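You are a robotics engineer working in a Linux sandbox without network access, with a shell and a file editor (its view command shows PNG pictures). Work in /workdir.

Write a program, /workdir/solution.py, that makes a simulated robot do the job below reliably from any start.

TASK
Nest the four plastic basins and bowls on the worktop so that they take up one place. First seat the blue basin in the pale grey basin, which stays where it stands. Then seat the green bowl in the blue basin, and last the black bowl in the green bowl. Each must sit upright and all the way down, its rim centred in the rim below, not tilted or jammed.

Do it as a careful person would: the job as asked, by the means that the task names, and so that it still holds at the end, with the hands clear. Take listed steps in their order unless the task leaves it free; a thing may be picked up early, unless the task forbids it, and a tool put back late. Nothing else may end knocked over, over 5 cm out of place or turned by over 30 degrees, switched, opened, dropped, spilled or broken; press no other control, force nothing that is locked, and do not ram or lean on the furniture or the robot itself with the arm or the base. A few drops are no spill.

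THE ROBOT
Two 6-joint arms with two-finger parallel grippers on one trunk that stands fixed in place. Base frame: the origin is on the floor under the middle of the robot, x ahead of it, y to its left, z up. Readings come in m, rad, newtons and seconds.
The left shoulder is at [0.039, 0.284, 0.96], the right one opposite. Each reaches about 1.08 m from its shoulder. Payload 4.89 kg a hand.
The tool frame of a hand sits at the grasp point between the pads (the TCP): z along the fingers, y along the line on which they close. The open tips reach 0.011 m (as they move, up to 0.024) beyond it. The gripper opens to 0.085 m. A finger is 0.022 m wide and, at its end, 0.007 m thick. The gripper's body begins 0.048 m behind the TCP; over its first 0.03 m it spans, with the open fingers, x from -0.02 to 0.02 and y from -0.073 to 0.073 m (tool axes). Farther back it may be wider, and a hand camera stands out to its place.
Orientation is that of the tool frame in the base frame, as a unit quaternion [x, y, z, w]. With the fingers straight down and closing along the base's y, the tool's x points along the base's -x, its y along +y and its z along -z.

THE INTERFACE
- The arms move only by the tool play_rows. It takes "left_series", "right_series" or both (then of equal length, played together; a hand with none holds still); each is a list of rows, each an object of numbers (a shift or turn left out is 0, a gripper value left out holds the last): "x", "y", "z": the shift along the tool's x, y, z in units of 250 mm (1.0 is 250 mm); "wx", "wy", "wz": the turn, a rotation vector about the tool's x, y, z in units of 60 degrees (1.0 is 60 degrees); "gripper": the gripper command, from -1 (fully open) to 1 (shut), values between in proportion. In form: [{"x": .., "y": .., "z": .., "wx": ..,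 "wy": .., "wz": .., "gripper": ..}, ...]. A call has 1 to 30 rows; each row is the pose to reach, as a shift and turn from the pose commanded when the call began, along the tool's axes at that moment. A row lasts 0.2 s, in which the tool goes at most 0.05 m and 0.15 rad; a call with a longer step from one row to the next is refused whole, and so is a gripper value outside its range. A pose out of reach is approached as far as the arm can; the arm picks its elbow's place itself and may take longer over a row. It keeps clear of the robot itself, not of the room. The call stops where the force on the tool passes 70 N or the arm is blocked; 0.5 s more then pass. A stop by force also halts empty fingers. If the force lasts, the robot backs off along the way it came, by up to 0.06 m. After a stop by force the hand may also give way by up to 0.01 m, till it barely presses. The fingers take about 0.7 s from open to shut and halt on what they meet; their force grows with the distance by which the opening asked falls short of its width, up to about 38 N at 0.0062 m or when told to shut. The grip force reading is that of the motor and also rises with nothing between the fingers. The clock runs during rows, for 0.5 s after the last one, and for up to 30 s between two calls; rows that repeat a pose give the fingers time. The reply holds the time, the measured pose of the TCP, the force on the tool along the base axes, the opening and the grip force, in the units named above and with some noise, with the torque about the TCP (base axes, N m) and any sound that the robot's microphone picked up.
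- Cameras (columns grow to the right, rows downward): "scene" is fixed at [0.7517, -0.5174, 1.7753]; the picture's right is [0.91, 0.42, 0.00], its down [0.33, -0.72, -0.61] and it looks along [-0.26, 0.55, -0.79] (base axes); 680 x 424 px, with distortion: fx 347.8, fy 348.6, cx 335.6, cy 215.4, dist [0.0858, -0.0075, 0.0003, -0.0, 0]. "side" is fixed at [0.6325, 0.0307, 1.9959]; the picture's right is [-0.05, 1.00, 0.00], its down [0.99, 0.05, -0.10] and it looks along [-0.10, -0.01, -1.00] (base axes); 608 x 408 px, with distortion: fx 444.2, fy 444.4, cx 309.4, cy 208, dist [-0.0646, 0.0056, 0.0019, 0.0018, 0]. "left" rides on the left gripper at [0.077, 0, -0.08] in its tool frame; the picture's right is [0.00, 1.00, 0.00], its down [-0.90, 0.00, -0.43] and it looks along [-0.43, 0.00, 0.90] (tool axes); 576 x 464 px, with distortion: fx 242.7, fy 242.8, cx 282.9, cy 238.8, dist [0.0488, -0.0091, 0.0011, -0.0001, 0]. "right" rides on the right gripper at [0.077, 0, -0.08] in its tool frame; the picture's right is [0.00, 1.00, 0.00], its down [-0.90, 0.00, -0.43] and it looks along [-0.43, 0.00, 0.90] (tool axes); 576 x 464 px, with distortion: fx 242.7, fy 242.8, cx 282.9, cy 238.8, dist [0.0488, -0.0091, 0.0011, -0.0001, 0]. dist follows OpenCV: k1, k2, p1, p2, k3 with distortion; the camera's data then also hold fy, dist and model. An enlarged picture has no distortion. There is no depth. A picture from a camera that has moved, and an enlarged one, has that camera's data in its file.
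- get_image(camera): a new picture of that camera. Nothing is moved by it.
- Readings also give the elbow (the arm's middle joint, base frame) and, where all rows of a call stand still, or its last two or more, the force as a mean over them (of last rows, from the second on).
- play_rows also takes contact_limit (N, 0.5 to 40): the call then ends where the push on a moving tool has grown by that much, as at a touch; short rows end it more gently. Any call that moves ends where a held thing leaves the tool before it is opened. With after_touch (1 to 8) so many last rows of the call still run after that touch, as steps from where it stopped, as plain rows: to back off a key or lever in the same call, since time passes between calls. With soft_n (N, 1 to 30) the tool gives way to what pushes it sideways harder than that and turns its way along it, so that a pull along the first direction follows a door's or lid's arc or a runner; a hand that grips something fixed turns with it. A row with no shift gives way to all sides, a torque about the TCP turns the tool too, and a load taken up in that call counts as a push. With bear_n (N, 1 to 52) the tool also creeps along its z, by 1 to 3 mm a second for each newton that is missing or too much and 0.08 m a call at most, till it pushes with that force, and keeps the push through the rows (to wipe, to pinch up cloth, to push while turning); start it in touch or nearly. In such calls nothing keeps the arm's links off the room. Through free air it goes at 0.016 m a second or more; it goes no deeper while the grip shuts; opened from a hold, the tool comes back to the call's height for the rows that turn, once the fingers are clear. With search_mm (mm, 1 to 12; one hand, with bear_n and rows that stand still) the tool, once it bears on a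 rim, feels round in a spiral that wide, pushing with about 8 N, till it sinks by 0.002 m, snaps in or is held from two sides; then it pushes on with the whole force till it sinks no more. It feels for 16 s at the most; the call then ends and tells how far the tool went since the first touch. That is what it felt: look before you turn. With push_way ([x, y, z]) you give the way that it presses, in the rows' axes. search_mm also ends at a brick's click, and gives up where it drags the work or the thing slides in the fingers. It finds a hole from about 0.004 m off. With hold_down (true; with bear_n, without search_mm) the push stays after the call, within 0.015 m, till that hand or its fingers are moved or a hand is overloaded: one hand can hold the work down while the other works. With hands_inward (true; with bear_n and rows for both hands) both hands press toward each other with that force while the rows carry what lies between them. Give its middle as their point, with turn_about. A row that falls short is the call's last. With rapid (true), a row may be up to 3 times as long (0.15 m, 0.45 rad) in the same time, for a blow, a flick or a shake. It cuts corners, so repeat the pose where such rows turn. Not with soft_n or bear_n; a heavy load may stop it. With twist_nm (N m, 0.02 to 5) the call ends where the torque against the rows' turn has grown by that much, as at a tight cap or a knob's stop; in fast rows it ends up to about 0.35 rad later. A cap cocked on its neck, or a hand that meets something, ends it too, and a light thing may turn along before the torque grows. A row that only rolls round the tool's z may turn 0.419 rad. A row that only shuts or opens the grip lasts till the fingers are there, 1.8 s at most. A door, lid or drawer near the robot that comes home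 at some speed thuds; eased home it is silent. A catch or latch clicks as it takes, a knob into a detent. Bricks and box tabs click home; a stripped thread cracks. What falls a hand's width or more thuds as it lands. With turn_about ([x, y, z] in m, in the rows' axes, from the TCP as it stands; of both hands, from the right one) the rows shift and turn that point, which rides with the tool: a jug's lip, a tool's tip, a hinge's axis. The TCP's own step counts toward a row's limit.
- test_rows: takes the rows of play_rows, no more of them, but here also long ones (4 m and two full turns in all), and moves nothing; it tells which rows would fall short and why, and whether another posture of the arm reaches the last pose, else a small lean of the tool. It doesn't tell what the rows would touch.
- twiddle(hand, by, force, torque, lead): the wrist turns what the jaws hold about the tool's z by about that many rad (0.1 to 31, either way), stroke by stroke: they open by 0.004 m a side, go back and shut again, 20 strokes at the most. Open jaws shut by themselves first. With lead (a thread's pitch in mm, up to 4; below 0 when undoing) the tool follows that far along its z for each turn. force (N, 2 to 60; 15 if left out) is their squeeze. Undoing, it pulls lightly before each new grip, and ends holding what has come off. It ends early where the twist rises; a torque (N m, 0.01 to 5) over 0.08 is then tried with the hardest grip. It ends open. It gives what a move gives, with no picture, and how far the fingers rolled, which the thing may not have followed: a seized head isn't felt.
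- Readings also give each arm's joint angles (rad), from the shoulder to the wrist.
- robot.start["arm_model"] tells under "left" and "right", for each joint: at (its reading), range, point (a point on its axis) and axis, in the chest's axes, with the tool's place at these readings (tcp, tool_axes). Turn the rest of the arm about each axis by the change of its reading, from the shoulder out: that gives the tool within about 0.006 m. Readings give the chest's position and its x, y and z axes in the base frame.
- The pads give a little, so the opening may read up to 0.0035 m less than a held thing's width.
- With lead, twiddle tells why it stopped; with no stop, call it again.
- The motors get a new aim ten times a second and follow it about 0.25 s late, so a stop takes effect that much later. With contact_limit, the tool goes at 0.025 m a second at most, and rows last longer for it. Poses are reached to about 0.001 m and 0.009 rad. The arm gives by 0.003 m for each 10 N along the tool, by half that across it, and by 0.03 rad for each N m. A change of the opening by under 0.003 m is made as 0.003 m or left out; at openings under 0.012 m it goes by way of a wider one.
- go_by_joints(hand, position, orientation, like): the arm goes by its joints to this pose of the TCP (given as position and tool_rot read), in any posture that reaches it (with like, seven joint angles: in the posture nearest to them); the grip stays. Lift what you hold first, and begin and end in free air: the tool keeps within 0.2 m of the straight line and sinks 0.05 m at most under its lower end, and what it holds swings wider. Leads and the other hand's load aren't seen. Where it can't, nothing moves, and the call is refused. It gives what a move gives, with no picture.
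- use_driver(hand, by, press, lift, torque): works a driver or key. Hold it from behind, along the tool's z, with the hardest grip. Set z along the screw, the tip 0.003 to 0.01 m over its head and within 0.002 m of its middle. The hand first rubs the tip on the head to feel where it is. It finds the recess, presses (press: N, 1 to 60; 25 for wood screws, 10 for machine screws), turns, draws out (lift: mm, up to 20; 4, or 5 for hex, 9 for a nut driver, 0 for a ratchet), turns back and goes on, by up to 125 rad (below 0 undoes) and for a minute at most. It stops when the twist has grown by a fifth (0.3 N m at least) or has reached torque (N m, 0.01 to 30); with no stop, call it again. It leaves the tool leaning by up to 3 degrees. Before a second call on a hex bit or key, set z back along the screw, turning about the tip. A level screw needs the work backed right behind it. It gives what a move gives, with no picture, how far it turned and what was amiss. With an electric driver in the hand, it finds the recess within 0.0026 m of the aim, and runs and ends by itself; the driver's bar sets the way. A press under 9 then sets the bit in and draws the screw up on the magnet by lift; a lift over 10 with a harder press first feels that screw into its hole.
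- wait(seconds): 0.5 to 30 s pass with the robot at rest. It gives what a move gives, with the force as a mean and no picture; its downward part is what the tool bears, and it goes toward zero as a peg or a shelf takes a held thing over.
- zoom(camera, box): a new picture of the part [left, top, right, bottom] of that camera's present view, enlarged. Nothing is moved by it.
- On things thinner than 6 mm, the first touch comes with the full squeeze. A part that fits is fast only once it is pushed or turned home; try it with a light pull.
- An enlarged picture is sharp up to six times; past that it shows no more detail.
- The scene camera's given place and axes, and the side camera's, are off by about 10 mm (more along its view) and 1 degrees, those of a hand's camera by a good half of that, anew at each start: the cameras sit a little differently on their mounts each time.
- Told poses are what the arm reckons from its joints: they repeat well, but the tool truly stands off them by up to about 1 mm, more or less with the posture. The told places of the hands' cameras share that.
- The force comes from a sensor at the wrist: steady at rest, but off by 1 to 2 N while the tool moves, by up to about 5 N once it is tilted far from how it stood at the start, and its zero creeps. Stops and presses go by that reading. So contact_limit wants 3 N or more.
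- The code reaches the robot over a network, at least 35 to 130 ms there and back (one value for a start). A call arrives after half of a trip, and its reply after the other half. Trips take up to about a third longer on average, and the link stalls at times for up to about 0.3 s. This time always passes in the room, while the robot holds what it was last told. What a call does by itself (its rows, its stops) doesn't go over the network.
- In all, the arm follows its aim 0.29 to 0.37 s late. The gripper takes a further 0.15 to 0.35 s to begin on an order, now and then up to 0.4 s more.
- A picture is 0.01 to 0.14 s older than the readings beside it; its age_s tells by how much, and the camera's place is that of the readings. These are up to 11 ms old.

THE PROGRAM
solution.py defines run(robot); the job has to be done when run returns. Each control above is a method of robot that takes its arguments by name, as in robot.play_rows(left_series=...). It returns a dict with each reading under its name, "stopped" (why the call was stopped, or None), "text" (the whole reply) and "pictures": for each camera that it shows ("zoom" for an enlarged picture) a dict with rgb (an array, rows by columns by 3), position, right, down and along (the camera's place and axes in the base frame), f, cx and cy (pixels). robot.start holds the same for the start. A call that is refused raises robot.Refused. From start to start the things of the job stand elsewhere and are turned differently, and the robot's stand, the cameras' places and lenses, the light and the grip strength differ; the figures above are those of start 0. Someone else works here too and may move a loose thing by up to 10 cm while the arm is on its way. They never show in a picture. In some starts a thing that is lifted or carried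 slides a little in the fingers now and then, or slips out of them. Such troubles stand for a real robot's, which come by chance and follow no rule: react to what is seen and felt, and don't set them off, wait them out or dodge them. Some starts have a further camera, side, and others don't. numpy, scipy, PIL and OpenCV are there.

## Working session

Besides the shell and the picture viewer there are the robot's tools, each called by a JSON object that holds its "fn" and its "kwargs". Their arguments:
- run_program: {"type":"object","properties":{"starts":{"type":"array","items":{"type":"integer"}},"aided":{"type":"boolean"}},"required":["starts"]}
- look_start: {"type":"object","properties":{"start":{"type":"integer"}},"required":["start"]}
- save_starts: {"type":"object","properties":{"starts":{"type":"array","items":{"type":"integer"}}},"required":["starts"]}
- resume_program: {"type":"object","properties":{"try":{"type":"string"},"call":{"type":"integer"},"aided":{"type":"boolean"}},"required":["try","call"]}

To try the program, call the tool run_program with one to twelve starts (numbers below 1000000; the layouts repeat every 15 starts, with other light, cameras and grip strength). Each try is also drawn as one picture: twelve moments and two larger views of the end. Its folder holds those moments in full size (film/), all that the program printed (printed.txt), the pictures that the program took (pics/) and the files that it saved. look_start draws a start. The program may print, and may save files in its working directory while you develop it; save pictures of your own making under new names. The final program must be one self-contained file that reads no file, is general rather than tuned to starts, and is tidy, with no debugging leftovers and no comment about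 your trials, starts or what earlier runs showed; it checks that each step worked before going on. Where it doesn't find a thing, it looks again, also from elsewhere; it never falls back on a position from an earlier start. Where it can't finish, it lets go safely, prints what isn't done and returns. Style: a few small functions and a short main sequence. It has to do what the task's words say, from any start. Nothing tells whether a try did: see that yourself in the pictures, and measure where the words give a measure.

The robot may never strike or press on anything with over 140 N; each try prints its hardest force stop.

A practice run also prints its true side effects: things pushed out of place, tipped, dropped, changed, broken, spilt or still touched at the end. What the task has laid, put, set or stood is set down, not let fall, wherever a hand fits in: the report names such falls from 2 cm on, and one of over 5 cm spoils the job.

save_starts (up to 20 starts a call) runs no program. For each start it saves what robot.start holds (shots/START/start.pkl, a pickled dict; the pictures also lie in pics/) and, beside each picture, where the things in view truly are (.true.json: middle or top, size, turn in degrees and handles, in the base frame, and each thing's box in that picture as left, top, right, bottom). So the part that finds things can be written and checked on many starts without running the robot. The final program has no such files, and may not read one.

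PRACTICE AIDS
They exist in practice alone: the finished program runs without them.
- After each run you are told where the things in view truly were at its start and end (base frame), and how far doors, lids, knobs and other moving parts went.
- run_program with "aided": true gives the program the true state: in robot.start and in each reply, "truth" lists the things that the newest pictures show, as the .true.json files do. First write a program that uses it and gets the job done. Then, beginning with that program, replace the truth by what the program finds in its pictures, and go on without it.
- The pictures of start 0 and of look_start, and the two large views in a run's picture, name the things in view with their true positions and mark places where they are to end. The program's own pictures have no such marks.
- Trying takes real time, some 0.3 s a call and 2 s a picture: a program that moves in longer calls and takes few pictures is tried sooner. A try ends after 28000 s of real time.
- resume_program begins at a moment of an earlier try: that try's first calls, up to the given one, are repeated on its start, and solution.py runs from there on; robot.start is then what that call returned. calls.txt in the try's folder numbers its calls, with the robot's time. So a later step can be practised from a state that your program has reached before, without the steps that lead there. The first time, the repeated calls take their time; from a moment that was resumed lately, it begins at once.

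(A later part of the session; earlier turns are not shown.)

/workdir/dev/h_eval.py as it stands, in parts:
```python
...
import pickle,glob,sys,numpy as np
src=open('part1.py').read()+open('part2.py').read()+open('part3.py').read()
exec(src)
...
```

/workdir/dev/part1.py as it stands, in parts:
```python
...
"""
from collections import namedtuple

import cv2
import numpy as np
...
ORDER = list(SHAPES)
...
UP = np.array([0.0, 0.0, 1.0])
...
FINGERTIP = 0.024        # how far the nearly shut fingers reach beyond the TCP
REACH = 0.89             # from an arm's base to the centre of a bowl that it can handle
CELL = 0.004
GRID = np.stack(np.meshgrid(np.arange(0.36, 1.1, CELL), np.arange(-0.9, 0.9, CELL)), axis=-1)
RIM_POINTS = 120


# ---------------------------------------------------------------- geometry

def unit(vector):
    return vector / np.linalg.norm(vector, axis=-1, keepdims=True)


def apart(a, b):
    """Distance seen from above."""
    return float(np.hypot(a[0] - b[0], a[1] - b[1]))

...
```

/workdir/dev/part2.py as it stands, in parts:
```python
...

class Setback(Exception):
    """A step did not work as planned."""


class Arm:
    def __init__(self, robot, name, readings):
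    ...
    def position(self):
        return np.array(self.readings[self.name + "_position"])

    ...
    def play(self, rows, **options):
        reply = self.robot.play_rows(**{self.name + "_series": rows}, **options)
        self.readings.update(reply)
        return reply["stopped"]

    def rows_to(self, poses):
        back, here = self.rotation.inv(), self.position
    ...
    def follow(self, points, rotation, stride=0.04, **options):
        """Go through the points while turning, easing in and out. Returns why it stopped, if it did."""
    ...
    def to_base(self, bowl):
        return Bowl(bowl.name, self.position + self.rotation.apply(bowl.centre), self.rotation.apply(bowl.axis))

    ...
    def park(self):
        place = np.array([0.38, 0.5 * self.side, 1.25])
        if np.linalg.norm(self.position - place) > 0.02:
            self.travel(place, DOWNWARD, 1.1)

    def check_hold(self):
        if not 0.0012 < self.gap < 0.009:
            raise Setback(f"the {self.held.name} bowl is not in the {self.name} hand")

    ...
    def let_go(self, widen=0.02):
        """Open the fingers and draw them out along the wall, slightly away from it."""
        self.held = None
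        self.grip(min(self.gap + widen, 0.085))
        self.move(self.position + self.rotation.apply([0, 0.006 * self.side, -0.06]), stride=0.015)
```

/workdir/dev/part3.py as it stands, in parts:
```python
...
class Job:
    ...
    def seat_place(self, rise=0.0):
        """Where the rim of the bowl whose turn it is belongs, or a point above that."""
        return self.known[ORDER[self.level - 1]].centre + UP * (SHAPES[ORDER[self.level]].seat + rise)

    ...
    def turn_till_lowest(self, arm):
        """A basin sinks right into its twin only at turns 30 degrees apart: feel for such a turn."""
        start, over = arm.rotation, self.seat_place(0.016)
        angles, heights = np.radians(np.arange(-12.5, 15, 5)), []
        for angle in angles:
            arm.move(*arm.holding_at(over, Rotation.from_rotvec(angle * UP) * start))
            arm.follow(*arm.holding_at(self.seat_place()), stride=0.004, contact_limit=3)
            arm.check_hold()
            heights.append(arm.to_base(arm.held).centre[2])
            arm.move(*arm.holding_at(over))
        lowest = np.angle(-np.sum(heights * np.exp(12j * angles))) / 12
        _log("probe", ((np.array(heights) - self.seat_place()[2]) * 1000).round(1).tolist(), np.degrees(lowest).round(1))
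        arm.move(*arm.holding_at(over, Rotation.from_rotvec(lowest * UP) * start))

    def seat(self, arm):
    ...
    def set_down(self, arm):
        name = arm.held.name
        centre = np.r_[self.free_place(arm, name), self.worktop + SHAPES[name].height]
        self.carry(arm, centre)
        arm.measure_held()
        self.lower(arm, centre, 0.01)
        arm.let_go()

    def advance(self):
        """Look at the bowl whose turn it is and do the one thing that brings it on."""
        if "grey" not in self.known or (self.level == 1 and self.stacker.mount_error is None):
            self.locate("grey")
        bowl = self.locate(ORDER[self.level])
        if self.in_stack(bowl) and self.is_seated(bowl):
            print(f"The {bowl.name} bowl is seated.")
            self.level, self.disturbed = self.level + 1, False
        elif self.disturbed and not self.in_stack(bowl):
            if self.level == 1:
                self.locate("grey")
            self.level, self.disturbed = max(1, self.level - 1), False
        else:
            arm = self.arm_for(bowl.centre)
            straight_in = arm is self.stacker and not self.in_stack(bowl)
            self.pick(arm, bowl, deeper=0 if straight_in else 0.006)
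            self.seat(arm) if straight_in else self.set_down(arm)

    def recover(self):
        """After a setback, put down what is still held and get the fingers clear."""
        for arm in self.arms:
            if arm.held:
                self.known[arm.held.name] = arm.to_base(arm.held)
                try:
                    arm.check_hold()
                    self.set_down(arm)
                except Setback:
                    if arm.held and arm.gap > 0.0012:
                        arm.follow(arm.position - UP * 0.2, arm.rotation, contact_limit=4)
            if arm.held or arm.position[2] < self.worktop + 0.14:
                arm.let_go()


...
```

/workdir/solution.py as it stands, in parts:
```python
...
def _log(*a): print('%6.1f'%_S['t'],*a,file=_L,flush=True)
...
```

View /workdir/runs/012_start108/film.png

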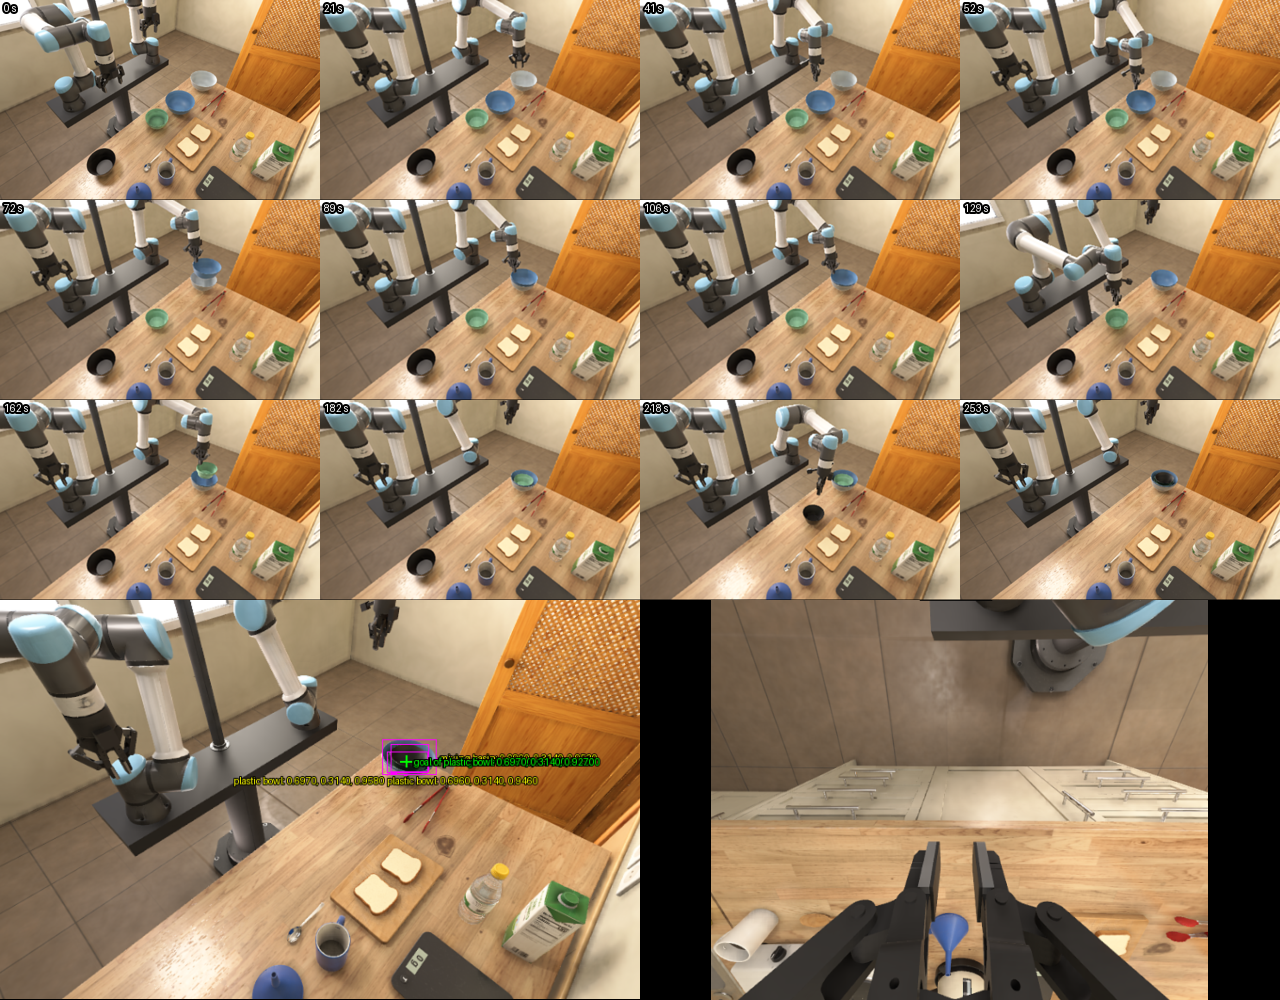

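```bash
cd /workdir; ls shots/0 shots/0/pics; python3 - <<'E'
import json,glob
for f in sorted(glob.glob('shots/0/pics/*side*.true.json')):
    T=json.load(open(f))
    if isinstance(T,dict):
        print(T.keys()); T=T.get('things',T)
    for t in T:
        if 'bowl' in t.get('name','') or 'basin' in t.get('name','') or 'goal' in str(t): print(t)
E
```

```text
shots/0:
pics
start.pkl

shots/0/pics:
000_left.json
000_left.png
000_left.true.json
000_right.json
000_right.png
000_right.true.json
000_scene.json
000_scene.png
000_scene.true.json
000_side.json
000_side.png
000_side.true.json
dict_keys(['time_s', 'things'])
{'name': 'mixing basin', 'centre': [0.623, 0.122, 0.943], 'size': [0.19, 0.19, 0.086], 'yaw': 104.0, 'tilt': 0, 'foot_top_z': [0.9, 0.986], 'box': [305, 208, 388, 292]}
{'name': 'mixing basin', 'top': [0.602, 0.39, 0.904], 'size': [0.075, 0.075], 'yaw': 145.0}
{'name': 'plastic bowl', 'centre': [0.608, -0.12, 0.93], 'size': [0.14, 0.14, 0.06], 'yaw': -77.0, 'tilt': 0, 'foot_top_z': [0.9, 0.96], 'box': [213, 207, 272, 267]}
{'name': 'mixing basin', 'top': [0.623, 0.122, 0.904], 'size': [0.075, 0.075], 'yaw': 104.0}
{'name': 'plastic bowl', 'centre': [0.594, -0.3, 0.938], 'size': [0.132, 0.132, 0.076], 'yaw': 88.0, 'tilt': 0, 'foot_top_z': [0.9, 0.976], 'box': [136, 198, 193, 255]}
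{'name': 'mint bowl', 'top': [0.608, -0.12, 0.904], 'size': [0.073, 0.073], 'yaw': -77.0}
{'name': 'mixing basin', 'centre': [0.602, 0.39, 0.943], 'size': [0.19, 0.19, 0.086], 'yaw': 145.0, 'tilt': 0, 'foot_top_z': [0.9, 0.986], 'box': [423, 205, 504, 289]}
```

View /workdir/start0/pics/000_side.png

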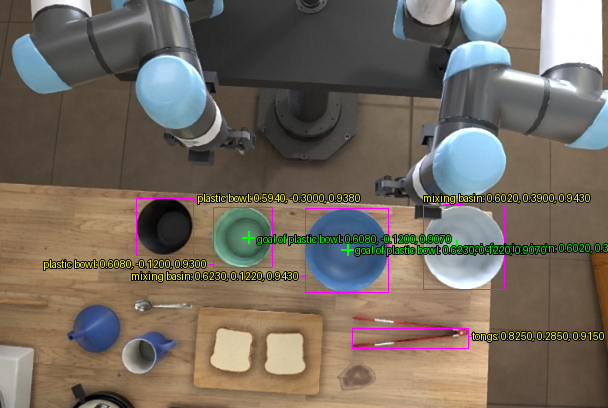

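```bash
cd /workdir/runs; grep -h -H "play.*left the tool" */log.txt | sed 's/stopped in/ /' | cut -c1-130; ls | wc -l
```

```text
011_start38/log.txt: 357.9    play right 24 [626.1, -231.7, 1022.0] gap 0.0 F [0.2, 0.2, 0.5]   row 10 (right hand): the held thin
011_start38/log.txt: 379.6    play right 19 [625.6, -78.1, 1023.7] gap 0.0 F [0.1, -0.1, 0.2]   row 12 (right hand): the held thin
012_start102/log.txt: 156.5    play right 24 [567.8, -341.8, 1013.8] gap 0.0 F [0.3, -0.5, -1.3]   row 12 (right hand): the held t
012_start105/log.txt: 171.2    play right 14 [569.9, -262.1, 1015.9] gap 0.0 F [0.1, 0.6, -1.7]   row 7 (right hand): the held thi
012_start105/log.txt: 192.7    play right 12 [561.8, -189.2, 1014.3] gap 0.0 F [-0.1, 0.4, -1.5]   row 8 (right hand): the held th
012_start108/log.txt:  37.1    play left 5 [626.0, 67.8, 1025.1] gap 0.0 F [0.2, -0.4, -0.2]   row 5 (left hand): the held thing l
012_start108/log.txt:  52.3    play left 5 [626.4, 70.2, 1025.0] gap 0.0 F [0.6, -0.2, -0.7]   row 5 (left hand): the held thing l
012_start108/log.txt: 200.8    play right 29 [650.1, -74.7, 1016.3] gap 0.0 F [0.2, -0.9, 0.7]   row 23 (right hand): the held thi
012_start38/log.txt:  97.3    play left 29 [600.4, -20.8, 1007.8] gap 0.0 F [0.6, -0.8, 0.7]   row 11 (left hand): the held thing 
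36
```

```bash
cd /workdir/dev; for i in 1 2 3; do cp part$i.py part${i}_v9.py; done
python3 - <<'E'
import re
def sub(f,a,b):
    s=open(f).read(); assert s.count(a)==1,(f,a,s.count(a)); open(f,'w').write(s.replace(a,b))
sub('part1.py','from collections import namedtuple\n','from collections import namedtuple\nfrom contextlib import suppress\n')
sub('part1.py','''RIM_POINTS = 120

''','''RIM_POINTS = 120
MOST_STEPS = 30


class Setback(Exception):
    """A step did not work as planned."""


class Missing(Exception):
    """A bowl cannot be found."""

''')
sub('part2.py','''class Setback(Exception):
    """A step did not work as planned."""


''','')
sub('part2.py','''        reply = self.robot.play_rows(**{self.name + "_series": rows}, **options)
''','''        try:
            reply = self.robot.play_rows(**{self.name + "_series": rows}, **options)
        except self.robot.Refused as refusal:
            raise Setback(f"a move of the {self.name} arm was refused: {refusal}") from refusal
''')
sub('part3.py','''        _log("probe", ((np.array(heights) - self.seat_place()[2]) * 1000).round(1).tolist(), np.degrees(lowest).round(1))
''','')
sub('part3.py','''            self.seat(arm) if straight_in else self.set_down(arm)
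''','''            if straight_in:
                self.seat(arm)
            else:
                self.set_down(arm)
''')
s=open('part3.py').read()
s=s[:s.index('    def recover(self):')]+'''    def recover(self, arm):
        """After a setback, put down what is still held and get the fingers clear."""
        if arm.held:
            self.known[arm.held.name] = arm.to_base(arm.held)
            with suppress(Setback):
                arm.check_hold()
                self.set_down(arm)
        if arm.held and arm.gap > EMPTY:
            arm.follow(arm.position - UP * 0.2, arm.rotation, contact_limit=4)
        if arm.held or arm.position[2] < self.worktop + 0.14:
            arm.let_go()


def nest(job):
    for _ in range(MOST_STEPS):
        try:
            job.advance()
        except Setback as setback:
            print("Trying again:", setback)
            for arm in job.arms:
                with suppress(Setback):
                    job.recover(arm)
        if job.level == len(ORDER):
            return


def run(robot):
    job = Job(robot)
    try:
        nest(job)
    except Missing as missing:
        print("Stopping:", missing)
    for arm in job.arms:
        with suppress(Setback):
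            arm.park()
    for name, below in zip(ORDER[job.level:], ORDER[job.level - 1:]):
        print(f"Not done: the {name} bowl is not seated in the {below} one.")
'''
open('part3.py','w').write(s)
sub('part2.py','if not 0.0012 < self.gap < 0.009:','if not EMPTY < self.gap < 0.009:')
sub('part1.py','REACH = 0.89 ','EMPTY = 0.0012           # shut fingers that read less than this hold nothing\nREACH = 0.89 ')
E
cat part1.py part2.py part3.py > ../solution.py; cd ..; python3 -m py_compile solution.py; python3 -m pyflakes solution.py 2>&1 | head; awk 'length>120' solution.py; grep -n "_log\|open(" solution.py; wc -l solution.py
python3 - <<'E'
import ast,re
s=open('/workdir/solution.py').read(); t=ast.parse(s)
for n in ast.walk(t):
    if isinstance(n,(ast.FunctionDef,ast.ClassDef)) and len(re.findall(r'\b'+n.name+r'\b',s))<2: print('unused',n.name)
for n in t.body:
    if isinstance(n,ast.Assign) and len(re.findall(r'\b'+n.targets[0].id+r'\b',s))<2: print('unused',n.targets[0].id)
E
```

```text
python3.13: No module named pyflakes
747 solution.py
unused run
```

{"fn": "run_program", "kwargs": {"starts": [120,121,122,123,124,125,126,127,128,129,130,131]}}

```text
start 120: the program ran to its end; ended at 351 s after 204 calls; force stops 0; side effects: none; picture: runs/013_start120/film.png
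truly, at the start (base frame, m): mixing basin middle [0.623, 0.122, 0.943], turned 104.0 degrees; mixing basin top [0.602, 0.39, 0.904], turned 145.0 degrees; plastic bowl middle [0.608, -0.12, 0.93], turned -77.0 degrees; mixing basin top [0.623, 0.122, 0.904], turned 104.0 degrees; plastic bowl middle [0.594, -0.3, 0.938], turned 88.0 degrees; mint bowl top [0.608, -0.12, 0.904], turned -77.0 degrees
truly, at the end (base frame, m): mixing basin middle [0.605, 0.39, 0.953], turned 132.0 degrees; mixing basin top [0.605, 0.39, 0.904], turned 132.0 degrees; plastic bowl middle [0.606, 0.39, 0.946], turned -19.0 degrees; mixing basin top [0.605, 0.39, 0.914], turned 132.0 degrees; plastic bowl middle [0.605, 0.389, 0.957], turned 146.0 degrees; mint bowl top [0.607, 0.389, 0.92], turned -19.0 degrees; mixing basin middle [0.605, 0.39, 0.943], turned 132.0 degrees
truly, parts that move: top left kitchen bench drawer slides from 0 (shut) to 635 (open) mm: 0 at the start, 0 to 0 on the way, 0 at the end; kitchen scale tare button slides from 0 (shut) to 2 (open) mm: -0 at the start, -0 to -0 on the way, -0 at the end; kettle switch turns from 0 (shut) to 14 (open) degrees: 0 at the start, 0 to 0 on the way, 0 at the end
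Trying again: the left arm did not arrive: stopped in row 6 (left hand): the held thing left the tool; the commanded pose is now the measured one
Trying again: the blue bowl did not come to rest where it should
The blue bowl is seated.
Trying again: the green bowl is not in the left hand
Trying again: the right arm did not arrive: stopped in row 7 (right hand): the held thing left the tool; the commanded pose is now the measured one
The green bowl is seated.
The black bowl is seated.

start 121: the program ran to its end; ended at 205 s after 119 calls; force stops 0; side effects: none; picture: runs/013_start121/film.png
truly, at the start (base frame, m): mixing basin middle [0.7, 0.1, 0.943], turned -90.0 degrees; mixing basin top [0.654, 0.393, 0.904], turned -118.0 degrees; plastic bowl middle [0.67, -0.114, 0.93], turned 52.0 degrees; mixing basin top [0.7, 0.1, 0.904], turned -90.0 degrees; plastic bowl middle [0.648, -0.298, 0.938], turned 179.0 degrees; mint bowl top [0.67, -0.114, 0.904], turned 52.0 degrees; mixing basin middle [0.654, 0.393, 0.943], turned -118.0 degrees
truly, at the end (base frame, m): mixing basin middle [0.654, 0.393, 0.953], turned -57.0 degrees; mixing basin top [0.654, 0.393, 0.904], turned -117.0 degrees; plastic bowl middle [0.654, 0.393, 0.946], turned 98.0 degrees; mixing basin top [0.654, 0.393, 0.914], turned -57.0 degrees; plastic bowl middle [0.655, 0.393, 0.957], turned -136.0 degrees; mint bowl top [0.655, 0.393, 0.919], turned 98.0 degrees; mixing basin middle [0.654, 0.393, 0.943], turned -117.0 degrees
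truly, parts that move: top left kitchen bench drawer slides from 0 (shut) to 635 (open) mm: 0 at the start, 0 to 0 on the way, 0 at the end
The blue bowl is seated.
The green bowl is seated.
The black bowl is seated.

start 122: the program ran to its end; ended at 233 s after 130 calls; force stops 0; side effects: none; picture: runs/013_start122/film.png
truly, at the start (base frame, m): mixing basin middle [0.61, 0.142, 0.943], turned 101.0 degrees; mixing basin top [0.638, 0.434, 0.904], turned 72.0 degrees; plastic bowl middle [0.664, -0.068, 0.93], turned -5.0 degrees; mixing basin top [0.61, 0.142, 0.904], turned 101.0 degrees; plastic bowl middle [0.629, -0.383, 0.938], turned 117.0 degrees; mint bowl top [0.664, -0.068, 0.904], turned -5.0 degrees; mixing basin middle [0.638, 0.434, 0.943], turned 72.0 degrees
truly, at the end (base frame, m): mixing basin middle [0.637, 0.435, 0.953], turned 133.0 degrees; mixing basin top [0.637, 0.435, 0.904], turned 73.0 degrees; plastic bowl middle [0.637, 0.435, 0.946], turned 24.0 degrees; mixing basin top [0.637, 0.435, 0.914], turned 133.0 degrees; plastic bowl middle [0.639, 0.435, 0.957], turned 167.0 degrees; mint bowl top [0.637, 0.435, 0.919], turned 24.0 degrees; mixing basin middle [0.637, 0.435, 0.943], turned 73.0 degrees
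truly, parts that move: top left kitchen bench drawer slides from 0 (shut) to 635 (open) mm: 0 at the start, 0 to 0 on the way, 0 at the end; second left kitchen bench drawer slides from 0 (shut) to 635 (open) mm: 0 at the start, 0 to 0 on the way, 0 at the end; kettle switch turns from 0 (shut) to 14 (open) degrees: 0 at the start, 0 to 0 on the way, 0 at the end; left hot plate heat dial turns from 210 (shut) to 0 (open) degrees: 210 at the start, 210 to 210 on the way, 210 at the end; kitchen scale tare button slides from 0 (shut) to 2 (open) mm: -0 at the start, -0 to -0 on the way, -0 at the end
The blue bowl is seated.
Trying again: the green bowl is not in the left hand
The green bowl is seated.
The black bowl is seated.

start 123: the program ran to its end; ended at 247 s after 130 calls; force stops 0; side effects: none; picture: runs/013_start123/film.png
truly, at the start (base frame, m): mixing basin middle [0.706, 0.019, 0.943], turned 180.0 degrees; mixing basin top [0.692, 0.314, 0.904], turned 162.0 degrees; plastic bowl middle [0.679, -0.17, 0.93], turned -175.0 degrees; mixing basin top [0.706, 0.019, 0.904], turned 180.0 degrees; plastic bowl middle [0.677, -0.552, 0.938], turned 1.0 degrees; mint bowl top [0.679, -0.17, 0.904], turned -175.0 degrees
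truly, at the end (base frame, m): mixing basin middle [0.691, 0.314, 0.953], turned -168.0 degrees; mixing basin top [0.691, 0.314, 0.904], turned 162.0 degrees; plastic bowl middle [0.691, 0.313, 0.946], turned -145.0 degrees; mixing basin top [0.691, 0.314, 0.914], turned -168.0 degrees; plastic bowl middle [0.691, 0.313, 0.958], turned 66.0 degrees; mint bowl top [0.691, 0.313, 0.92], turned -145.0 degrees
truly, parts that move: top left kitchen bench drawer slides from 0 (shut) to 635 (open) mm: 0 at the start, 0 to 0 on the way, 0 at the end; left hot plate heat dial turns from 210 (shut) to 0 (open) degrees: 210 at the start, 210 to 210 on the way, 210 at the end; kettle switch turns from 0 (shut) to 14 (open) degrees: 0 at the start, 0 to 0 on the way, 0 at the end
The blue bowl is seated.
The green bowl is seated.
Trying again: the black bowl is no longer where it was
The black bowl is seated.

start 124: the program ran to its end; ended at 278 s after 158 calls; force stops 0; side effects: none; picture: runs/013_start124/film.png
truly, at the start (base frame, m): mixing basin middle [0.743, 0.132, 0.943], turned -176.0 degrees; mixing basin top [0.709, 0.381, 0.904], turned 51.0 degrees; plastic bowl middle [0.718, -0.129, 0.93], turned -169.0 degrees; mixing basin top [0.743, 0.132, 0.904], turned -176.0 degrees; plastic bowl middle [0.737, -0.444, 0.938], turned 100.0 degrees; mint bowl top [0.718, -0.129, 0.904], turned -169.0 degrees
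truly, at the end (base frame, m): mixing basin middle [0.71, 0.382, 0.953], turned -158.0 degrees; mixing basin top [0.71, 0.382, 0.904], turned 52.0 degrees; plastic bowl middle [0.71, 0.382, 0.946], turned -139.0 degrees; mixing basin top [0.71, 0.382, 0.914], turned -158.0 degrees; plastic bowl middle [0.71, 0.382, 0.957], turned 162.0 degrees; mint bowl top [0.71, 0.382, 0.919], turned -139.0 degrees
truly, parts that move: top left kitchen bench drawer slides from 0 (shut) to 635 (open) mm: 0 at the start, 0 to 0 on the way, 0 at the end; kettle switch turns from 0 (shut) to 14 (open) degrees: 0 at the start, 0 to 0 on the way, 0 at the end; left hot plate heat dial turns from 210 (shut) to 0 (open) degrees: 210 at the start, 210 to 210 on the way, 210 at the end; kitchen scale tare button slides from 0 (shut) to 2 (open) mm: -0 at the start, -0 to -0 on the way, -0 at the end
The blue bowl is seated.
The green bowl is seated.
Trying again: the right arm did not arrive: stopped in row 6 (right hand): the held thing left the tool; the commanded pose is now the measured one
Trying again: the black bowl is not in the right hand
Trying again: the right arm did not arrive: stopped in row 16 (right hand): the held thing left the tool; the commanded pose is now the measured one
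The black bowl is seated.

start 125: the program ran to its end; ended at 283 s after 159 calls; force stops 0; side effects: none; picture: runs/013_start125/film.png
truly, at the start (base frame, m): mixing basin middle [0.718, 0.041, 0.943], turned 110.0 degrees; mixing basin top [0.748, 0.334, 0.904], turned 22.0 degrees; plastic bowl middle [0.709, -0.371, 0.93], turned -42.0 degrees; mixing basin top [0.718, 0.041, 0.904], turned 110.0 degrees; plastic bowl middle [0.768, -0.575, 0.938], turned 89.0 degrees; mint bowl top [0.709, -0.371, 0.904], turned -42.0 degrees
truly, at the end (base frame, m): mixing basin middle [0.748, 0.334, 0.953], turned 113.0 degrees; mixing basin top [0.748, 0.334, 0.904], turned 23.0 degrees; plastic bowl middle [0.749, 0.334, 0.946], turned 8.0 degrees; mixing basin top [0.748, 0.334, 0.914], turned 113.0 degrees; plastic bowl middle [0.747, 0.334, 0.957], turned 158.0 degrees; mint bowl top [0.749, 0.334, 0.92], turned 8.0 degrees
truly, parts that move: top left kitchen bench drawer slides from 0 (shut) to 635 (open) mm: 0 at the start, 0 to 0 on the way, 0 at the end; left hot plate heat dial turns from 210 (shut) to 0 (open) degrees: 210 at the start, 210 to 210 on the way, 210 at the end; kettle switch turns from 0 (shut) to 14 (open) degrees: 0 at the start, 0 to 0 on the way, 0 at the end; kettle lid turns from 0 (shut) to 82 (open) degrees: -0 at the start, -0 to -0 on the way, -0 at the end
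The blue bowl is seated.
Trying again: the right arm did not arrive: stopped in row 21 (right hand): the held thing left the tool; the commanded pose is now the measured one
The green bowl is seated.
Trying again: the right arm did not arrive: stopped in row 7 (right hand): the held thing left the tool; the commanded pose is now the measured one
Trying again: the left arm did not arrive: stopped in row 5 (left hand): the held thing left the tool; the commanded pose is now the measured one
The black bowl is seated.

start 126: the program ran to its end; ended at 234 s after 130 calls; force stops 0; side effects: none; picture: runs/013_start126/film.png
truly, at the start (base frame, m): mixing basin middle [0.748, 0.122, 0.943], turned 107.0 degrees; mixing basin top [0.746, 0.387, 0.904], turned -59.0 degrees; plastic bowl middle [0.667, -0.079, 0.93], turned -90.0 degrees; mixing basin top [0.748, 0.122, 0.904], turned 107.0 degrees; plastic bowl middle [0.723, -0.267, 0.938], turned -86.0 degrees; mint bowl top [0.667, -0.079, 0.904], turned -90.0 degrees
truly, at the end (base frame, m): mixing basin middle [0.747, 0.387, 0.953], turned 120.0 degrees; mixing basin top [0.747, 0.387, 0.904], turned -60.0 degrees; plastic bowl middle [0.748, 0.387, 0.946], turned -54.0 degrees; mixing basin top [0.747, 0.387, 0.914], turned 120.0 degrees; plastic bowl middle [0.749, 0.386, 0.958], turned -37.0 degrees; mint bowl top [0.748, 0.387, 0.92], turned -54.0 degrees
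truly, parts that move: top left kitchen bench drawer slides from 0 (shut) to 635 (open) mm: 0 at the start, 0 to 0 on the way, 0 at the end
The blue bowl is seated.
Trying again: the green bowl is not in the left hand
The green bowl is seated.
The black bowl is seated.

start 127: the program ran to its end; ended at 276 s after 160 calls; force stops 0; side effects: none; picture: runs/013_start127/film.png
truly, at the start (base frame, m): mixing basin middle [0.604, 0.044, 0.943], turned -167.0 degrees; mixing basin top [0.635, 0.309, 0.904], turned 178.0 degrees; plastic bowl middle [0.62, -0.308, 0.93], turned 161.0 degrees; mixing basin top [0.604, 0.044, 0.904], turned -167.0 degrees; plastic bowl middle [0.571, -0.523, 0.938], turned 101.0 degrees; mint bowl top [0.62, -0.308, 0.904], turned 161.0 degrees; mixing basin middle [0.635, 0.309, 0.943], turned 178.0 degrees
truly, at the end (base frame, m): mixing basin middle [0.633, 0.313, 0.953], turned -149.0 degrees; mixing basin top [0.633, 0.313, 0.904], turned -179.0 degrees; plastic bowl middle [0.633, 0.313, 0.946], turned -128.0 degrees; mixing basin top [0.633, 0.313, 0.914], turned -149.0 degrees; plastic bowl middle [0.633, 0.316, 0.957], turned -178.0 degrees; mint bowl top [0.633, 0.312, 0.92], turned -128.0 degrees; mixing basin middle [0.633, 0.313, 0.943], turned -179.0 degrees
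truly, parts that move: top left kitchen bench drawer slides from 0 (shut) to 635 (open) mm: 0 at the start, 0 to 0 on the way, 0 at the end
Trying again: the left arm did not arrive: stopped in row 6 (left hand): the held thing left the tool; the commanded pose is now the measured one
The blue bowl is seated.
Trying again: the green bowl is no longer where it was
The green bowl is seated.
The black bowl is seated.

start 128: the program ran to its end; ended at 208 s after 119 calls; force stops 0; side effects: none; picture: runs/013_start128/film.png
truly, at the start (base frame, m): mixing basin middle [0.659, 0.061, 0.943], turned 174.0 degrees; mixing basin top [0.666, 0.306, 0.904], turned -177.0 degrees; plastic bowl middle [0.646, -0.194, 0.93], turned -18.0 degrees; mixing basin top [0.659, 0.061, 0.904], turned 174.0 degrees; plastic bowl middle [0.703, -0.391, 0.938], turned -161.0 degrees; mint bowl top [0.646, -0.194, 0.904], turned -18.0 degrees
truly, at the end (base frame, m): mixing basin middle [0.665, 0.308, 0.953], turned -175.0 degrees; mixing basin top [0.665, 0.308, 0.904], turned -175.0 degrees; plastic bowl middle [0.665, 0.308, 0.946], turned 18.0 degrees; mixing basin top [0.665, 0.308, 0.914], turned -175.0 degrees; plastic bowl middle [0.665, 0.308, 0.958], turned -109.0 degrees; mint bowl top [0.664, 0.308, 0.92], turned 18.0 degrees
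truly, parts that move: top left kitchen bench drawer slides from 0 (shut) to 635 (open) mm: 0 at the start, 0 to 0 on the way, 0 at the end; kettle switch turns from 0 (shut) to 14 (open) degrees: 0 at the start, 0 to 0 on the way, 0 at the end
The blue bowl is seated.
The green bowl is seated.
The black bowl is seated.

start 129: the program ran to its end; ended at 121 s after 70 calls; force stops 0; side effects: mixing basin tipped; picture: runs/013_start129/film.png
truly, at the start (base frame, m): mixing basin middle [0.637, 0.068, 0.943], turned 91.0 degrees; mixing basin top [0.682, 0.372, 0.904], turned 154.0 degrees; plastic bowl middle [0.639, -0.236, 0.93], turned -120.0 degrees; mixing basin top [0.637, 0.068, 0.904], turned 91.0 degrees; plastic bowl middle [0.678, -0.472, 0.938], turned -27.0 degrees; mint bowl top [0.639, -0.236, 0.904], turned -120.0 degrees
truly, at the end (base frame, m): mixing basin middle [0.191, 0.21, 0.063], turned 162.0 degrees; mixing basin top [0.682, 0.372, 0.904], turned 154.0 degrees; plastic bowl middle [0.639, -0.236, 0.93], turned -120.0 degrees; mixing basin top [0.172, 0.19, 0.036], turned 162.0 degrees; plastic bowl middle [0.678, -0.472, 0.938], turned -27.0 degrees; mint bowl top [0.639, -0.236, 0.904], turned -120.0 degrees
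truly, parts that move: top left kitchen bench drawer slides from 0 (shut) to 635 (open) mm: 0 at the start, 0 to 0 on the way, 0 at the end; kettle switch turns from 0 (shut) to 14 (open) degrees: 0 at the start, 0 to 0 on the way, 0 at the end; kettle lid turns from 0 (shut) to 82 (open) degrees: -0 at the start, -0 to -0 on the way, -0 at the end; left hot plate heat dial turns from 210 (shut) to 0 (open) degrees: 210 at the start, 210 to 210 on the way, 210 at the end; kitchen scale tare button slides from 0 (shut) to 2 (open) mm: -0 at the start, -0 to -0 on the way, -0 at the end
Trying again: the left arm did not arrive: stopped in row 9 (left hand): the held thing left the tool; the commanded pose is now the measured one
Stopping: the blue bowl is nowhere to be seen standing within reach
Not done: the blue bowl is not seated in the grey one.
Not done: the green bowl is not seated in the blue one.
Not done: the black bowl is not seated in the green one.

start 130: the program ran to its end; ended at 266 s after 143 calls; force stops 0; side effects: none; picture: runs/013_start130/film.png
truly, at the start (base frame, m): mixing basin middle [0.7, 0.05, 0.943], turned -90.0 degrees; mixing basin top [0.652, 0.276, 0.904], turned -7.0 degrees; plastic bowl middle [0.62, -0.152, 0.93], turned -110.0 degrees; mixing basin top [0.7, 0.05, 0.904], turned -90.0 degrees; plastic bowl middle [0.649, -0.465, 0.938], turned 74.0 degrees; mint bowl top [0.62, -0.152, 0.904], turned -110.0 degrees
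truly, at the end (base frame, m): mixing basin middle [0.651, 0.274, 0.953], turned -67.0 degrees; mixing basin top [0.651, 0.274, 0.904], turned -7.0 degrees; plastic bowl middle [0.651, 0.274, 0.946], turned -84.0 degrees; mixing basin top [0.651, 0.274, 0.914], turned -67.0 degrees; plastic bowl middle [0.652, 0.274, 0.957], turned 124.0 degrees; mint bowl top [0.65, 0.274, 0.92], turned -84.0 degrees
truly, parts that move: top left kitchen bench drawer slides from 0 (shut) to 635 (open) mm: 0 at the start, 0 to 0 on the way, 0 at the end; second left kitchen bench drawer slides from 0 (shut) to 635 (open) mm: 0 at the start, 0 to 0 on the way, 0 at the end
The blue bowl is seated.
Trying again: the green bowl is no longer where it was
The green bowl is seated.
The black bowl is seated.

start 131: the program ran to its end; ended at 233 s after 138 calls; force stops 0; side effects: none; picture: runs/013_start131/film.png
truly, at the start (base frame, m): mixing basin middle [0.667, 0.17, 0.943], turned 149.0 degrees; mixing basin top [0.646, 0.416, 0.904], turned 179.0 degrees; plastic bowl middle [0.655, -0.059, 0.93], turned 85.0 degrees; mixing basin top [0.667, 0.17, 0.904], turned 149.0 degrees; plastic bowl middle [0.732, -0.478, 0.938], turned 105.0 degrees; mint bowl top [0.655, -0.059, 0.904], turned 85.0 degrees; mixing basin middle [0.646, 0.416, 0.943], turned 179.0 degrees; teaspoon middle [0.835, -0.26, 0.907], turned -88.0 degrees
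truly, at the end (base frame, m): mixing basin middle [0.645, 0.417, 0.953], turned 180.0 degrees; mixing basin top [0.645, 0.417, 0.904], turned 180.0 degrees; plastic bowl middle [0.645, 0.417, 0.946], turned 127.0 degrees; mixing basin top [0.645, 0.417, 0.914], turned 180.0 degrees; plastic bowl middle [0.646, 0.416, 0.958], turned 173.0 degrees; mint bowl top [0.645, 0.417, 0.92], turned 127.0 degrees; mixing basin middle [0.645, 0.417, 0.943], turned 180.0 degrees
truly, parts that move: top left kitchen bench drawer slides from 0 (shut) to 635 (open) mm: 0 at the start, 0 to 0 on the way, 0 at the end; left hot plate heat dial turns from 210 (shut) to 0 (open) degrees: 210 at the start, 210 to 210 on the way, 210 at the end; kettle switch turns from 0 (shut) to 14 (open) degrees: 0 at the start, 0 to 0 on the way, 0 at the end; kettle lid turns from 0 (shut) to 82 (open) degrees: -0 at the start, -0 to -0 on the way, -0 at the end; top right kitchen bench drawer slides from 0 (shut) to 635 (open) mm: 0 at the start, 0 to 0 on the way, 0 at the end
The blue bowl is seated.
Trying again: the green bowl is no longer where it was
Trying again: the left arm did not arrive: stopped in row 5 (left hand): the held thing left the tool; the commanded pose is now the measured one
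The green bowl is seated.
The black bowl is seated.
```

View /workdir/runs/013_start129/film.png

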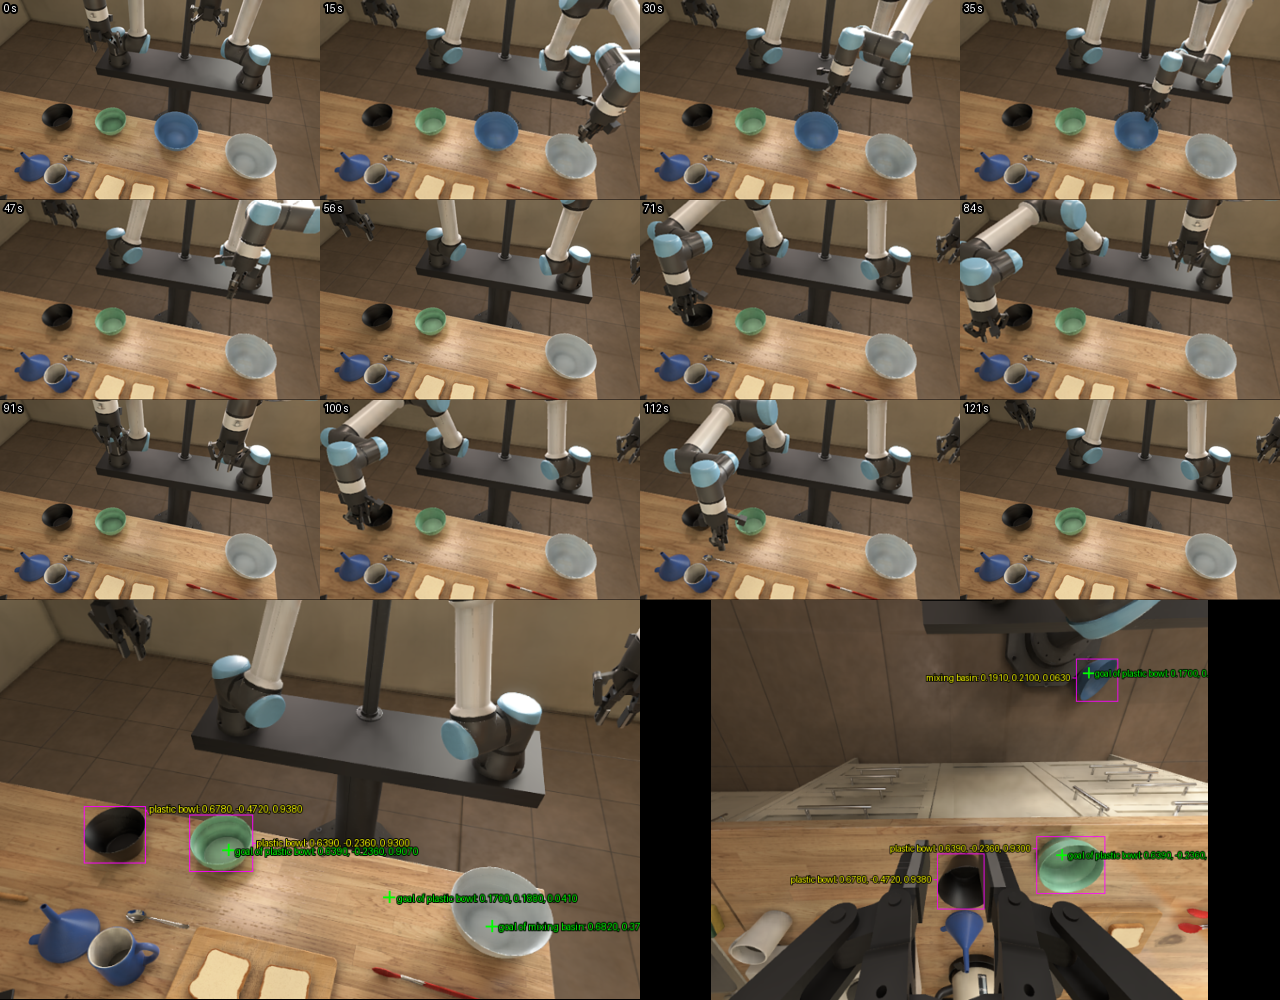

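```bash
cd /workdir/runs; cut -c1-260 013_start129/calls.txt | head -50; ls 013_start129/pics | grep png
```

```text
1 3.5 s play_rows
2 8.3 s play_rows
3 10.1 s play_rows
4 10.2 s get_image
5 11.8 s play_rows
6 11.9 s get_image
7 14.9 s play_rows
8 15.0 s get_image
9 18.2 s play_rows
10 18.4 s get_image
11 21.6 s play_rows
12 21.7 s get_image
13 26.4 s play_rows
14 26.4 s get_image
15 30.1 s play_rows
16 30.2 s get_image
17 31.8 s play_rows
18 31.9 s get_image
19 35.3 s play_rows
20 36.9 s play_rows
21 38.6 s play_rows
22 38.7 s get_image
23 41.2 s play_rows
24 42.6 s play_rows
25 45.0 s play_rows
26 46.5 s play_rows
27 48.1 s play_rows
28 48.2 s get_image
29 50.8 s play_rows
30 50.9 s get_image
31 54.0 s play_rows
32 56.3 s play_rows
33 56.4 s get_image
34 56.5 s get_image
35 56.6 s get_image
36 56.7 s get_image
37 59.1 s play_rows
38 64.1 s play_rows
39 65.7 s play_rows
40 65.7 s get_image
41 68.6 s play_rows
42 68.6 s get_image
43 71.5 s play_rows
44 71.6 s get_image
45 74.5 s play_rows
46 74.6 s get_image
47 77.3 s play_rows
48 77.4 s get_image
49 80.2 s play_rows
50 80.2 s get_image
000_left.png
000_right.png
000_scene.png
000_side.png
005_left.png
007_left.png
010_left.png
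012_left.png
015_left.png
017_left.png
020_left.png
022_left.png
027_left.png
035_left.png
037_left.png
041_scene.png
042_right.png
043_left.png
044_side.png
049_right.png
051_right.png
054_right.png
056_right.png
059_right.png
061_right.png
066_scene.png
067_right.png
068_left.png
069_side.png
073_right.png
075_right.png
078_right.png
080_right.png
083_right.png
085_right.png
```

```bash
cd /workdir/runs; for d in 012_start108 012_start105 012_start102 012_start38 012_start52; do echo == $d; grep -E " held |pick done|left the tool;" $d/log.txt | grep -v '!!\|>>' | sed -E 's/mid \[[^]]*\]//' | cut -c1-120; done; cat ../dev/prof.py | head -40; python3 - <<'E'
import json
for n in ('022','027'):
    d=json.load(open(f'013_start129/pics/{n}_left.json')); print(n,{k:d[k] for k in d if k in('position','along')})
E
```

```text
== 012_start108
  37.1    play left 5 [626.0, 67.8, 1025.1] gap 0.0 F [0.2, -0.4, -0.2] stopped in row 5 (left hand): the held thing lef
  52.3    play left 5 [626.4, 70.2, 1025.0] gap 0.0 F [0.6, -0.2, -0.7] stopped in row 5 (left hand): the held thing lef
  67.8  held True blue [715.5, 34.5, 1013.8] tilt 2.7  depth 15.0 y 1.7 
  67.8 pick done
  72.0  held True blue [692.9, 312.4, 1094.9] tilt 0.1  depth 14.7 y 1.6 
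  77.5  held True blue [693.4, 314.1, 1014.9] tilt 0.1  depth 14.6 y 1.7 
 155.5  held True green [676.5, -174.1, 989.4] tilt 0.7  depth 11.2 y 1.8 
 155.5 pick done
 161.7  held True green [697.4, 312.7, 1079.4] tilt 0.5  depth 10.8 y 1.3 
 167.3  held True green [694.8, 312.9, 992.8] tilt 0.9  depth 10.2 y 2.9 
 195.7  held True black [677.4, -551.3, 1004.7] tilt 0.2  depth 19.2 y -1.4 
 195.7 pick done
 200.8    play right 29 [650.1, -74.7, 1016.3] gap 0.0 F [0.2, -0.9, 0.7] stopped in row 23 (right hand): the held thing
 227.5  held True black [736.5, -83.5, 1004.4] tilt 0.6  depth 13.9 y 1.3 
 227.5 pick done
 232.9  held True black [697.0, 312.5, 1095.2] tilt 0.4  depth 14.2 y 1.0 
 238.4  held True black [696.9, 313.5, 1013.4] tilt 0.0  depth 14.3 y 1.4 
== 012_start105
  38.1  held True blue [625.0, 125.6, 1012.5] tilt 1.4  depth 13.5 y 2.8 
  38.1 pick done
  42.2  held True blue [602.1, 390.3, 1093.2] tilt 0.3  depth 13.3 y 2.5 
  47.6  held True blue [602.2, 390.1, 1010.5] tilt 0.5  depth 9.8 y 2.6 
  97.9  held True green [605.1, -122.9, 989.2] tilt 0.4  depth 10.8 y 2.1 
  97.9 pick done
 106.0  held True green [602.7, 391.0, 1077.2] tilt 0.2  depth 10.7 y 1.8 
 111.5  held True green [603.0, 391.0, 993.5] tilt 0.2  depth 10.9 y 1.5 
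 169.2  held True black [654.8, -370.5, 1005.6] tilt 0.9  depth 17.9 y -1.8 
 169.2 pick done
 171.2    play right 14 [569.9, -262.1, 1015.9] gap 0.0 F [0.1, 0.6, -1.7] stopped in row 7 (right hand): the held thing
 190.2  held True black [664.2, -330.8, 1006.3] tilt 0.6  depth 19.4 y -2.0 
 190.2 pick done
 192.7    play right 12 [561.8, -189.2, 1014.3] gap 0.0 F [-0.1, 0.4, -1.5] stopped in row 8 (right hand): the held thin
 229.3  held True black [674.1, -227.7, 1006.0] tilt 0.2  depth 19.3 y -1.6 
 229.3 pick done
 231.7  held True black [608.1, -121.0, 1009.5] tilt 0.7  depth 18.6 y -1.6 
 257.3  held True black [612.3, -118.7, 1004.7] tilt 1.5  depth 13.7 y 1.6 
 257.3 pick done
 263.7  held True black [603.0, 392.4, 1089.9] tilt 0.1  depth 13.0 y 1.5 
 269.2  held True black [598.8, 390.9, 1013.6] tilt 0.6  depth 13.7 y 1.4 
== 012_start102
  37.4  held True blue [649.0, 98.4, 1011.1] tilt 0.9  depth 13.3 y 2.0 
  37.4 pick done
  41.4  held True blue [623.3, 315.7, 1091.1] tilt 0.5  depth 13.3 y 2.0 
  46.8  held True blue [621.9, 312.8, 1011.8] tilt 2.0  depth 13.3 y 2.2 
  95.1  held True green [619.1, -102.3, 986.7] tilt 0.5  depth 10.2 y 2.0 
  95.1 pick done
 100.5  held True green [622.9, 315.3, 1075.6] tilt 0.6  depth 11.0 y 1.9 
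 106.5  held True green [623.6, 315.4, 990.9] tilt 0.2  depth 10.6 y 2.0 
 153.4  held True black [642.4, -577.6, 1002.7] tilt 0.4  depth 18.4 y -1.9 
 153.4 pick done
 156.5    play right 24 [567.8, -341.8, 1013.8] gap 0.0 F [0.3, -0.5, -1.3] stopped in row 12 (right hand): the held thi
 175.6  held True black [652.7, -434.4, 1003.2] tilt 0.6  depth 19.3 y -2.0 
 175.6 pick done
 179.9  held True black [616.7, -107.3, 1007.8] tilt 0.2  depth 18.5 y -1.6 
 205.7  held True black [616.9, -106.5, 1001.5] tilt 0.9  depth 13.4 y 2.0 
 205.7 pick done
 211.3  held True black [624.9, 316.0, 1089.3] tilt 0.4  depth 12.7 y 2.1 
 216.7  held True black [623.7, 314.3, 1005.8] tilt 1.0  depth 6.5 y 1.7 
== 012_start38
  36.9  held True blue [656.5, 50.4, 1014.0] tilt 1.5  depth 13.6 y 0.9 
  36.9 pick done
  41.2  held True blue [667.4, 305.6, 1095.5] tilt 0.7  depth 14.4 y 0.8 
  46.6  held True blue [667.4, 305.0, 1016.2] tilt 0.1  depth 15.0 y 1.1 
  94.4  held True green [645.7, -197.5, 991.7] tilt 0.9  depth 11.7 y 0.8 
  94.4 pick done
  97.3    play left 29 [600.4, -20.8, 1007.8] gap 0.0 F [0.6, -0.8, 0.7] stopped in row 11 (left hand): the held thing l
 122.8  held True green [643.9, -127.1, 990.7] tilt 0.9  depth 10.6 y 1.1 
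 122.8 pick done
 128.5  held True green [669.4, 302.4, 1076.2] tilt 1.8  depth 9.0 y 1.2 
 134.0  held True green [668.5, 303.4, 994.7] tilt 0.6  depth 8.3 y 1.0 
 179.9  held True black [702.5, -392.2, 1007.4] tilt 0.4  depth 18.4 y -2.0 
 179.9 pick done
 185.6  held True black [662.0, 59.6, 1049.5] tilt 0.3  depth 18.2 y -1.9 
 213.2  held True black [659.5, 55.7, 1006.2] tilt 1.0  depth 15.8 y 1.9 
 213.2 pick done
 217.2  held True black [665.8, 304.6, 1094.2] tilt 0.6  depth 16.2 y 1.5 
 222.6  held True black [667.3, 303.6, 1014.3] tilt 0.2  depth 15.8 y 1.2 
== 012_start52
  37.6  held True blue [601.3, 41.2, 1013.9] tilt 1.2  depth 14.0 y 2.7 
  37.6 pick done
  41.9  held True blue [634.8, 309.1, 1093.8] tilt 0.5  depth 14.6 y 2.3 
  47.3  held True blue [635.7, 309.1, 1014.6] tilt 0.2  depth 14.0 y 2.8 
 119.0  held True green [621.6, -304.8, 989.8] tilt 1.0  depth 17.9 y -0.5 
 119.0 pick done
 123.9  held True green [606.5, 43.4, 1019.4] tilt 0.2  depth 18.7 y -0.7 
 150.6  held True green [606.3, 41.8, 989.1] tilt 0.3  depth 10.1 y 2.1 
 150.6 pick done
 154.9  held True green [637.0, 308.2, 1079.6] tilt 0.1  depth 10.4 y 1.8 
 160.8  held False green [638.1, 308.4, 994.6] tilt 0.4  depth 10.4 y 1.8 
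 188.9  held True black [572.6, -523.9, 1004.2] tilt 1.5  depth 19.5 y -0.9 
 188.9 pick done
 195.5  held True black [606.9, 43.8, 1030.0] tilt 0.5  depth 20.0 y -0.7 
 222.2  held True black [609.6, 44.3, 1004.4] tilt 0.9  depth 12.4 y 0.9 
 222.2 pick done
 226.5  held True black [636.4, 309.2, 1095.2] tilt 0.5  depth 11.9 y 1.0 
 231.9  held True black [636.5, 308.3, 1014.6] tilt 0.6  depth 13.4 y 1.3 
import pickle,cv2,numpy as np
# outer profile from the level side views: for each height, the largest radius whose circle stays inside the silhouette
for n,c,R,H in [('blue',[0.623,0.122],0.095,0.086),('green',[0.608,-0.12],0.07,0.06),('black',[0.594,-0.3],0.066,0.076)]:
    _,z=pickle.load(open(f'runs/002_start0/{n}.pkl','rb'))
    im=z['rgb'].astype(float)
    r,g,b=im[...,0],im[...,1],im[...,2]
    if n=='blue': m=(b>r*0.93)&(im.sum(2)<480)&(b>g*0.98)
    elif n=='green': m=(g>r*1.12)&(g>b)&(b>r*0.85)
    else: m=im.max(2)<48
    m=cv2.morphologyEx(m.astype(np.uint8),cv2.MORPH_OPEN,np.ones((5,5)))
    cv2.imwrite(f'dev/{n}_mask.png',m*255)
    rows=[]
    for v in range(60,365,12):
        us=np.nonzero(m[v])[0]
        if not m[v,270:300].any() and n!='black': continue
        if n=='black':
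            us=us[(us>100)&(us<552)]
            if len(us)==0: continue
            a,bb=us.min(),us.max()
        else:
            a=288
            while a>0 and m[v,a-4:a].any(): a-=1
            bb=288
            while bb<575 and m[v,bb+1:bb+5].any(): bb+=1
        rows.append((v,a,bb))
    d=c[0]-z['position'][0]
    print(n,z['cy'],z['f'])
    for v,a,bb in rows:
        th=np.arctan((bb-a+1)/2/z['f']); print(v,a,bb,'r %.4f z %.4f'%(d*np.sin(th),z['position'][2]-0.9+(v-z['cy'])/z['f']*d*np.cos(th)**2))
022 {'position': [0.4831, 0.0723, 1.1295], 'along': [0.4454, 0.2324, -0.8647]}
027 {'position': [0.498, 0.0638, 1.1015], 'along': [0.4449, 0.23, -0.8656]}
```

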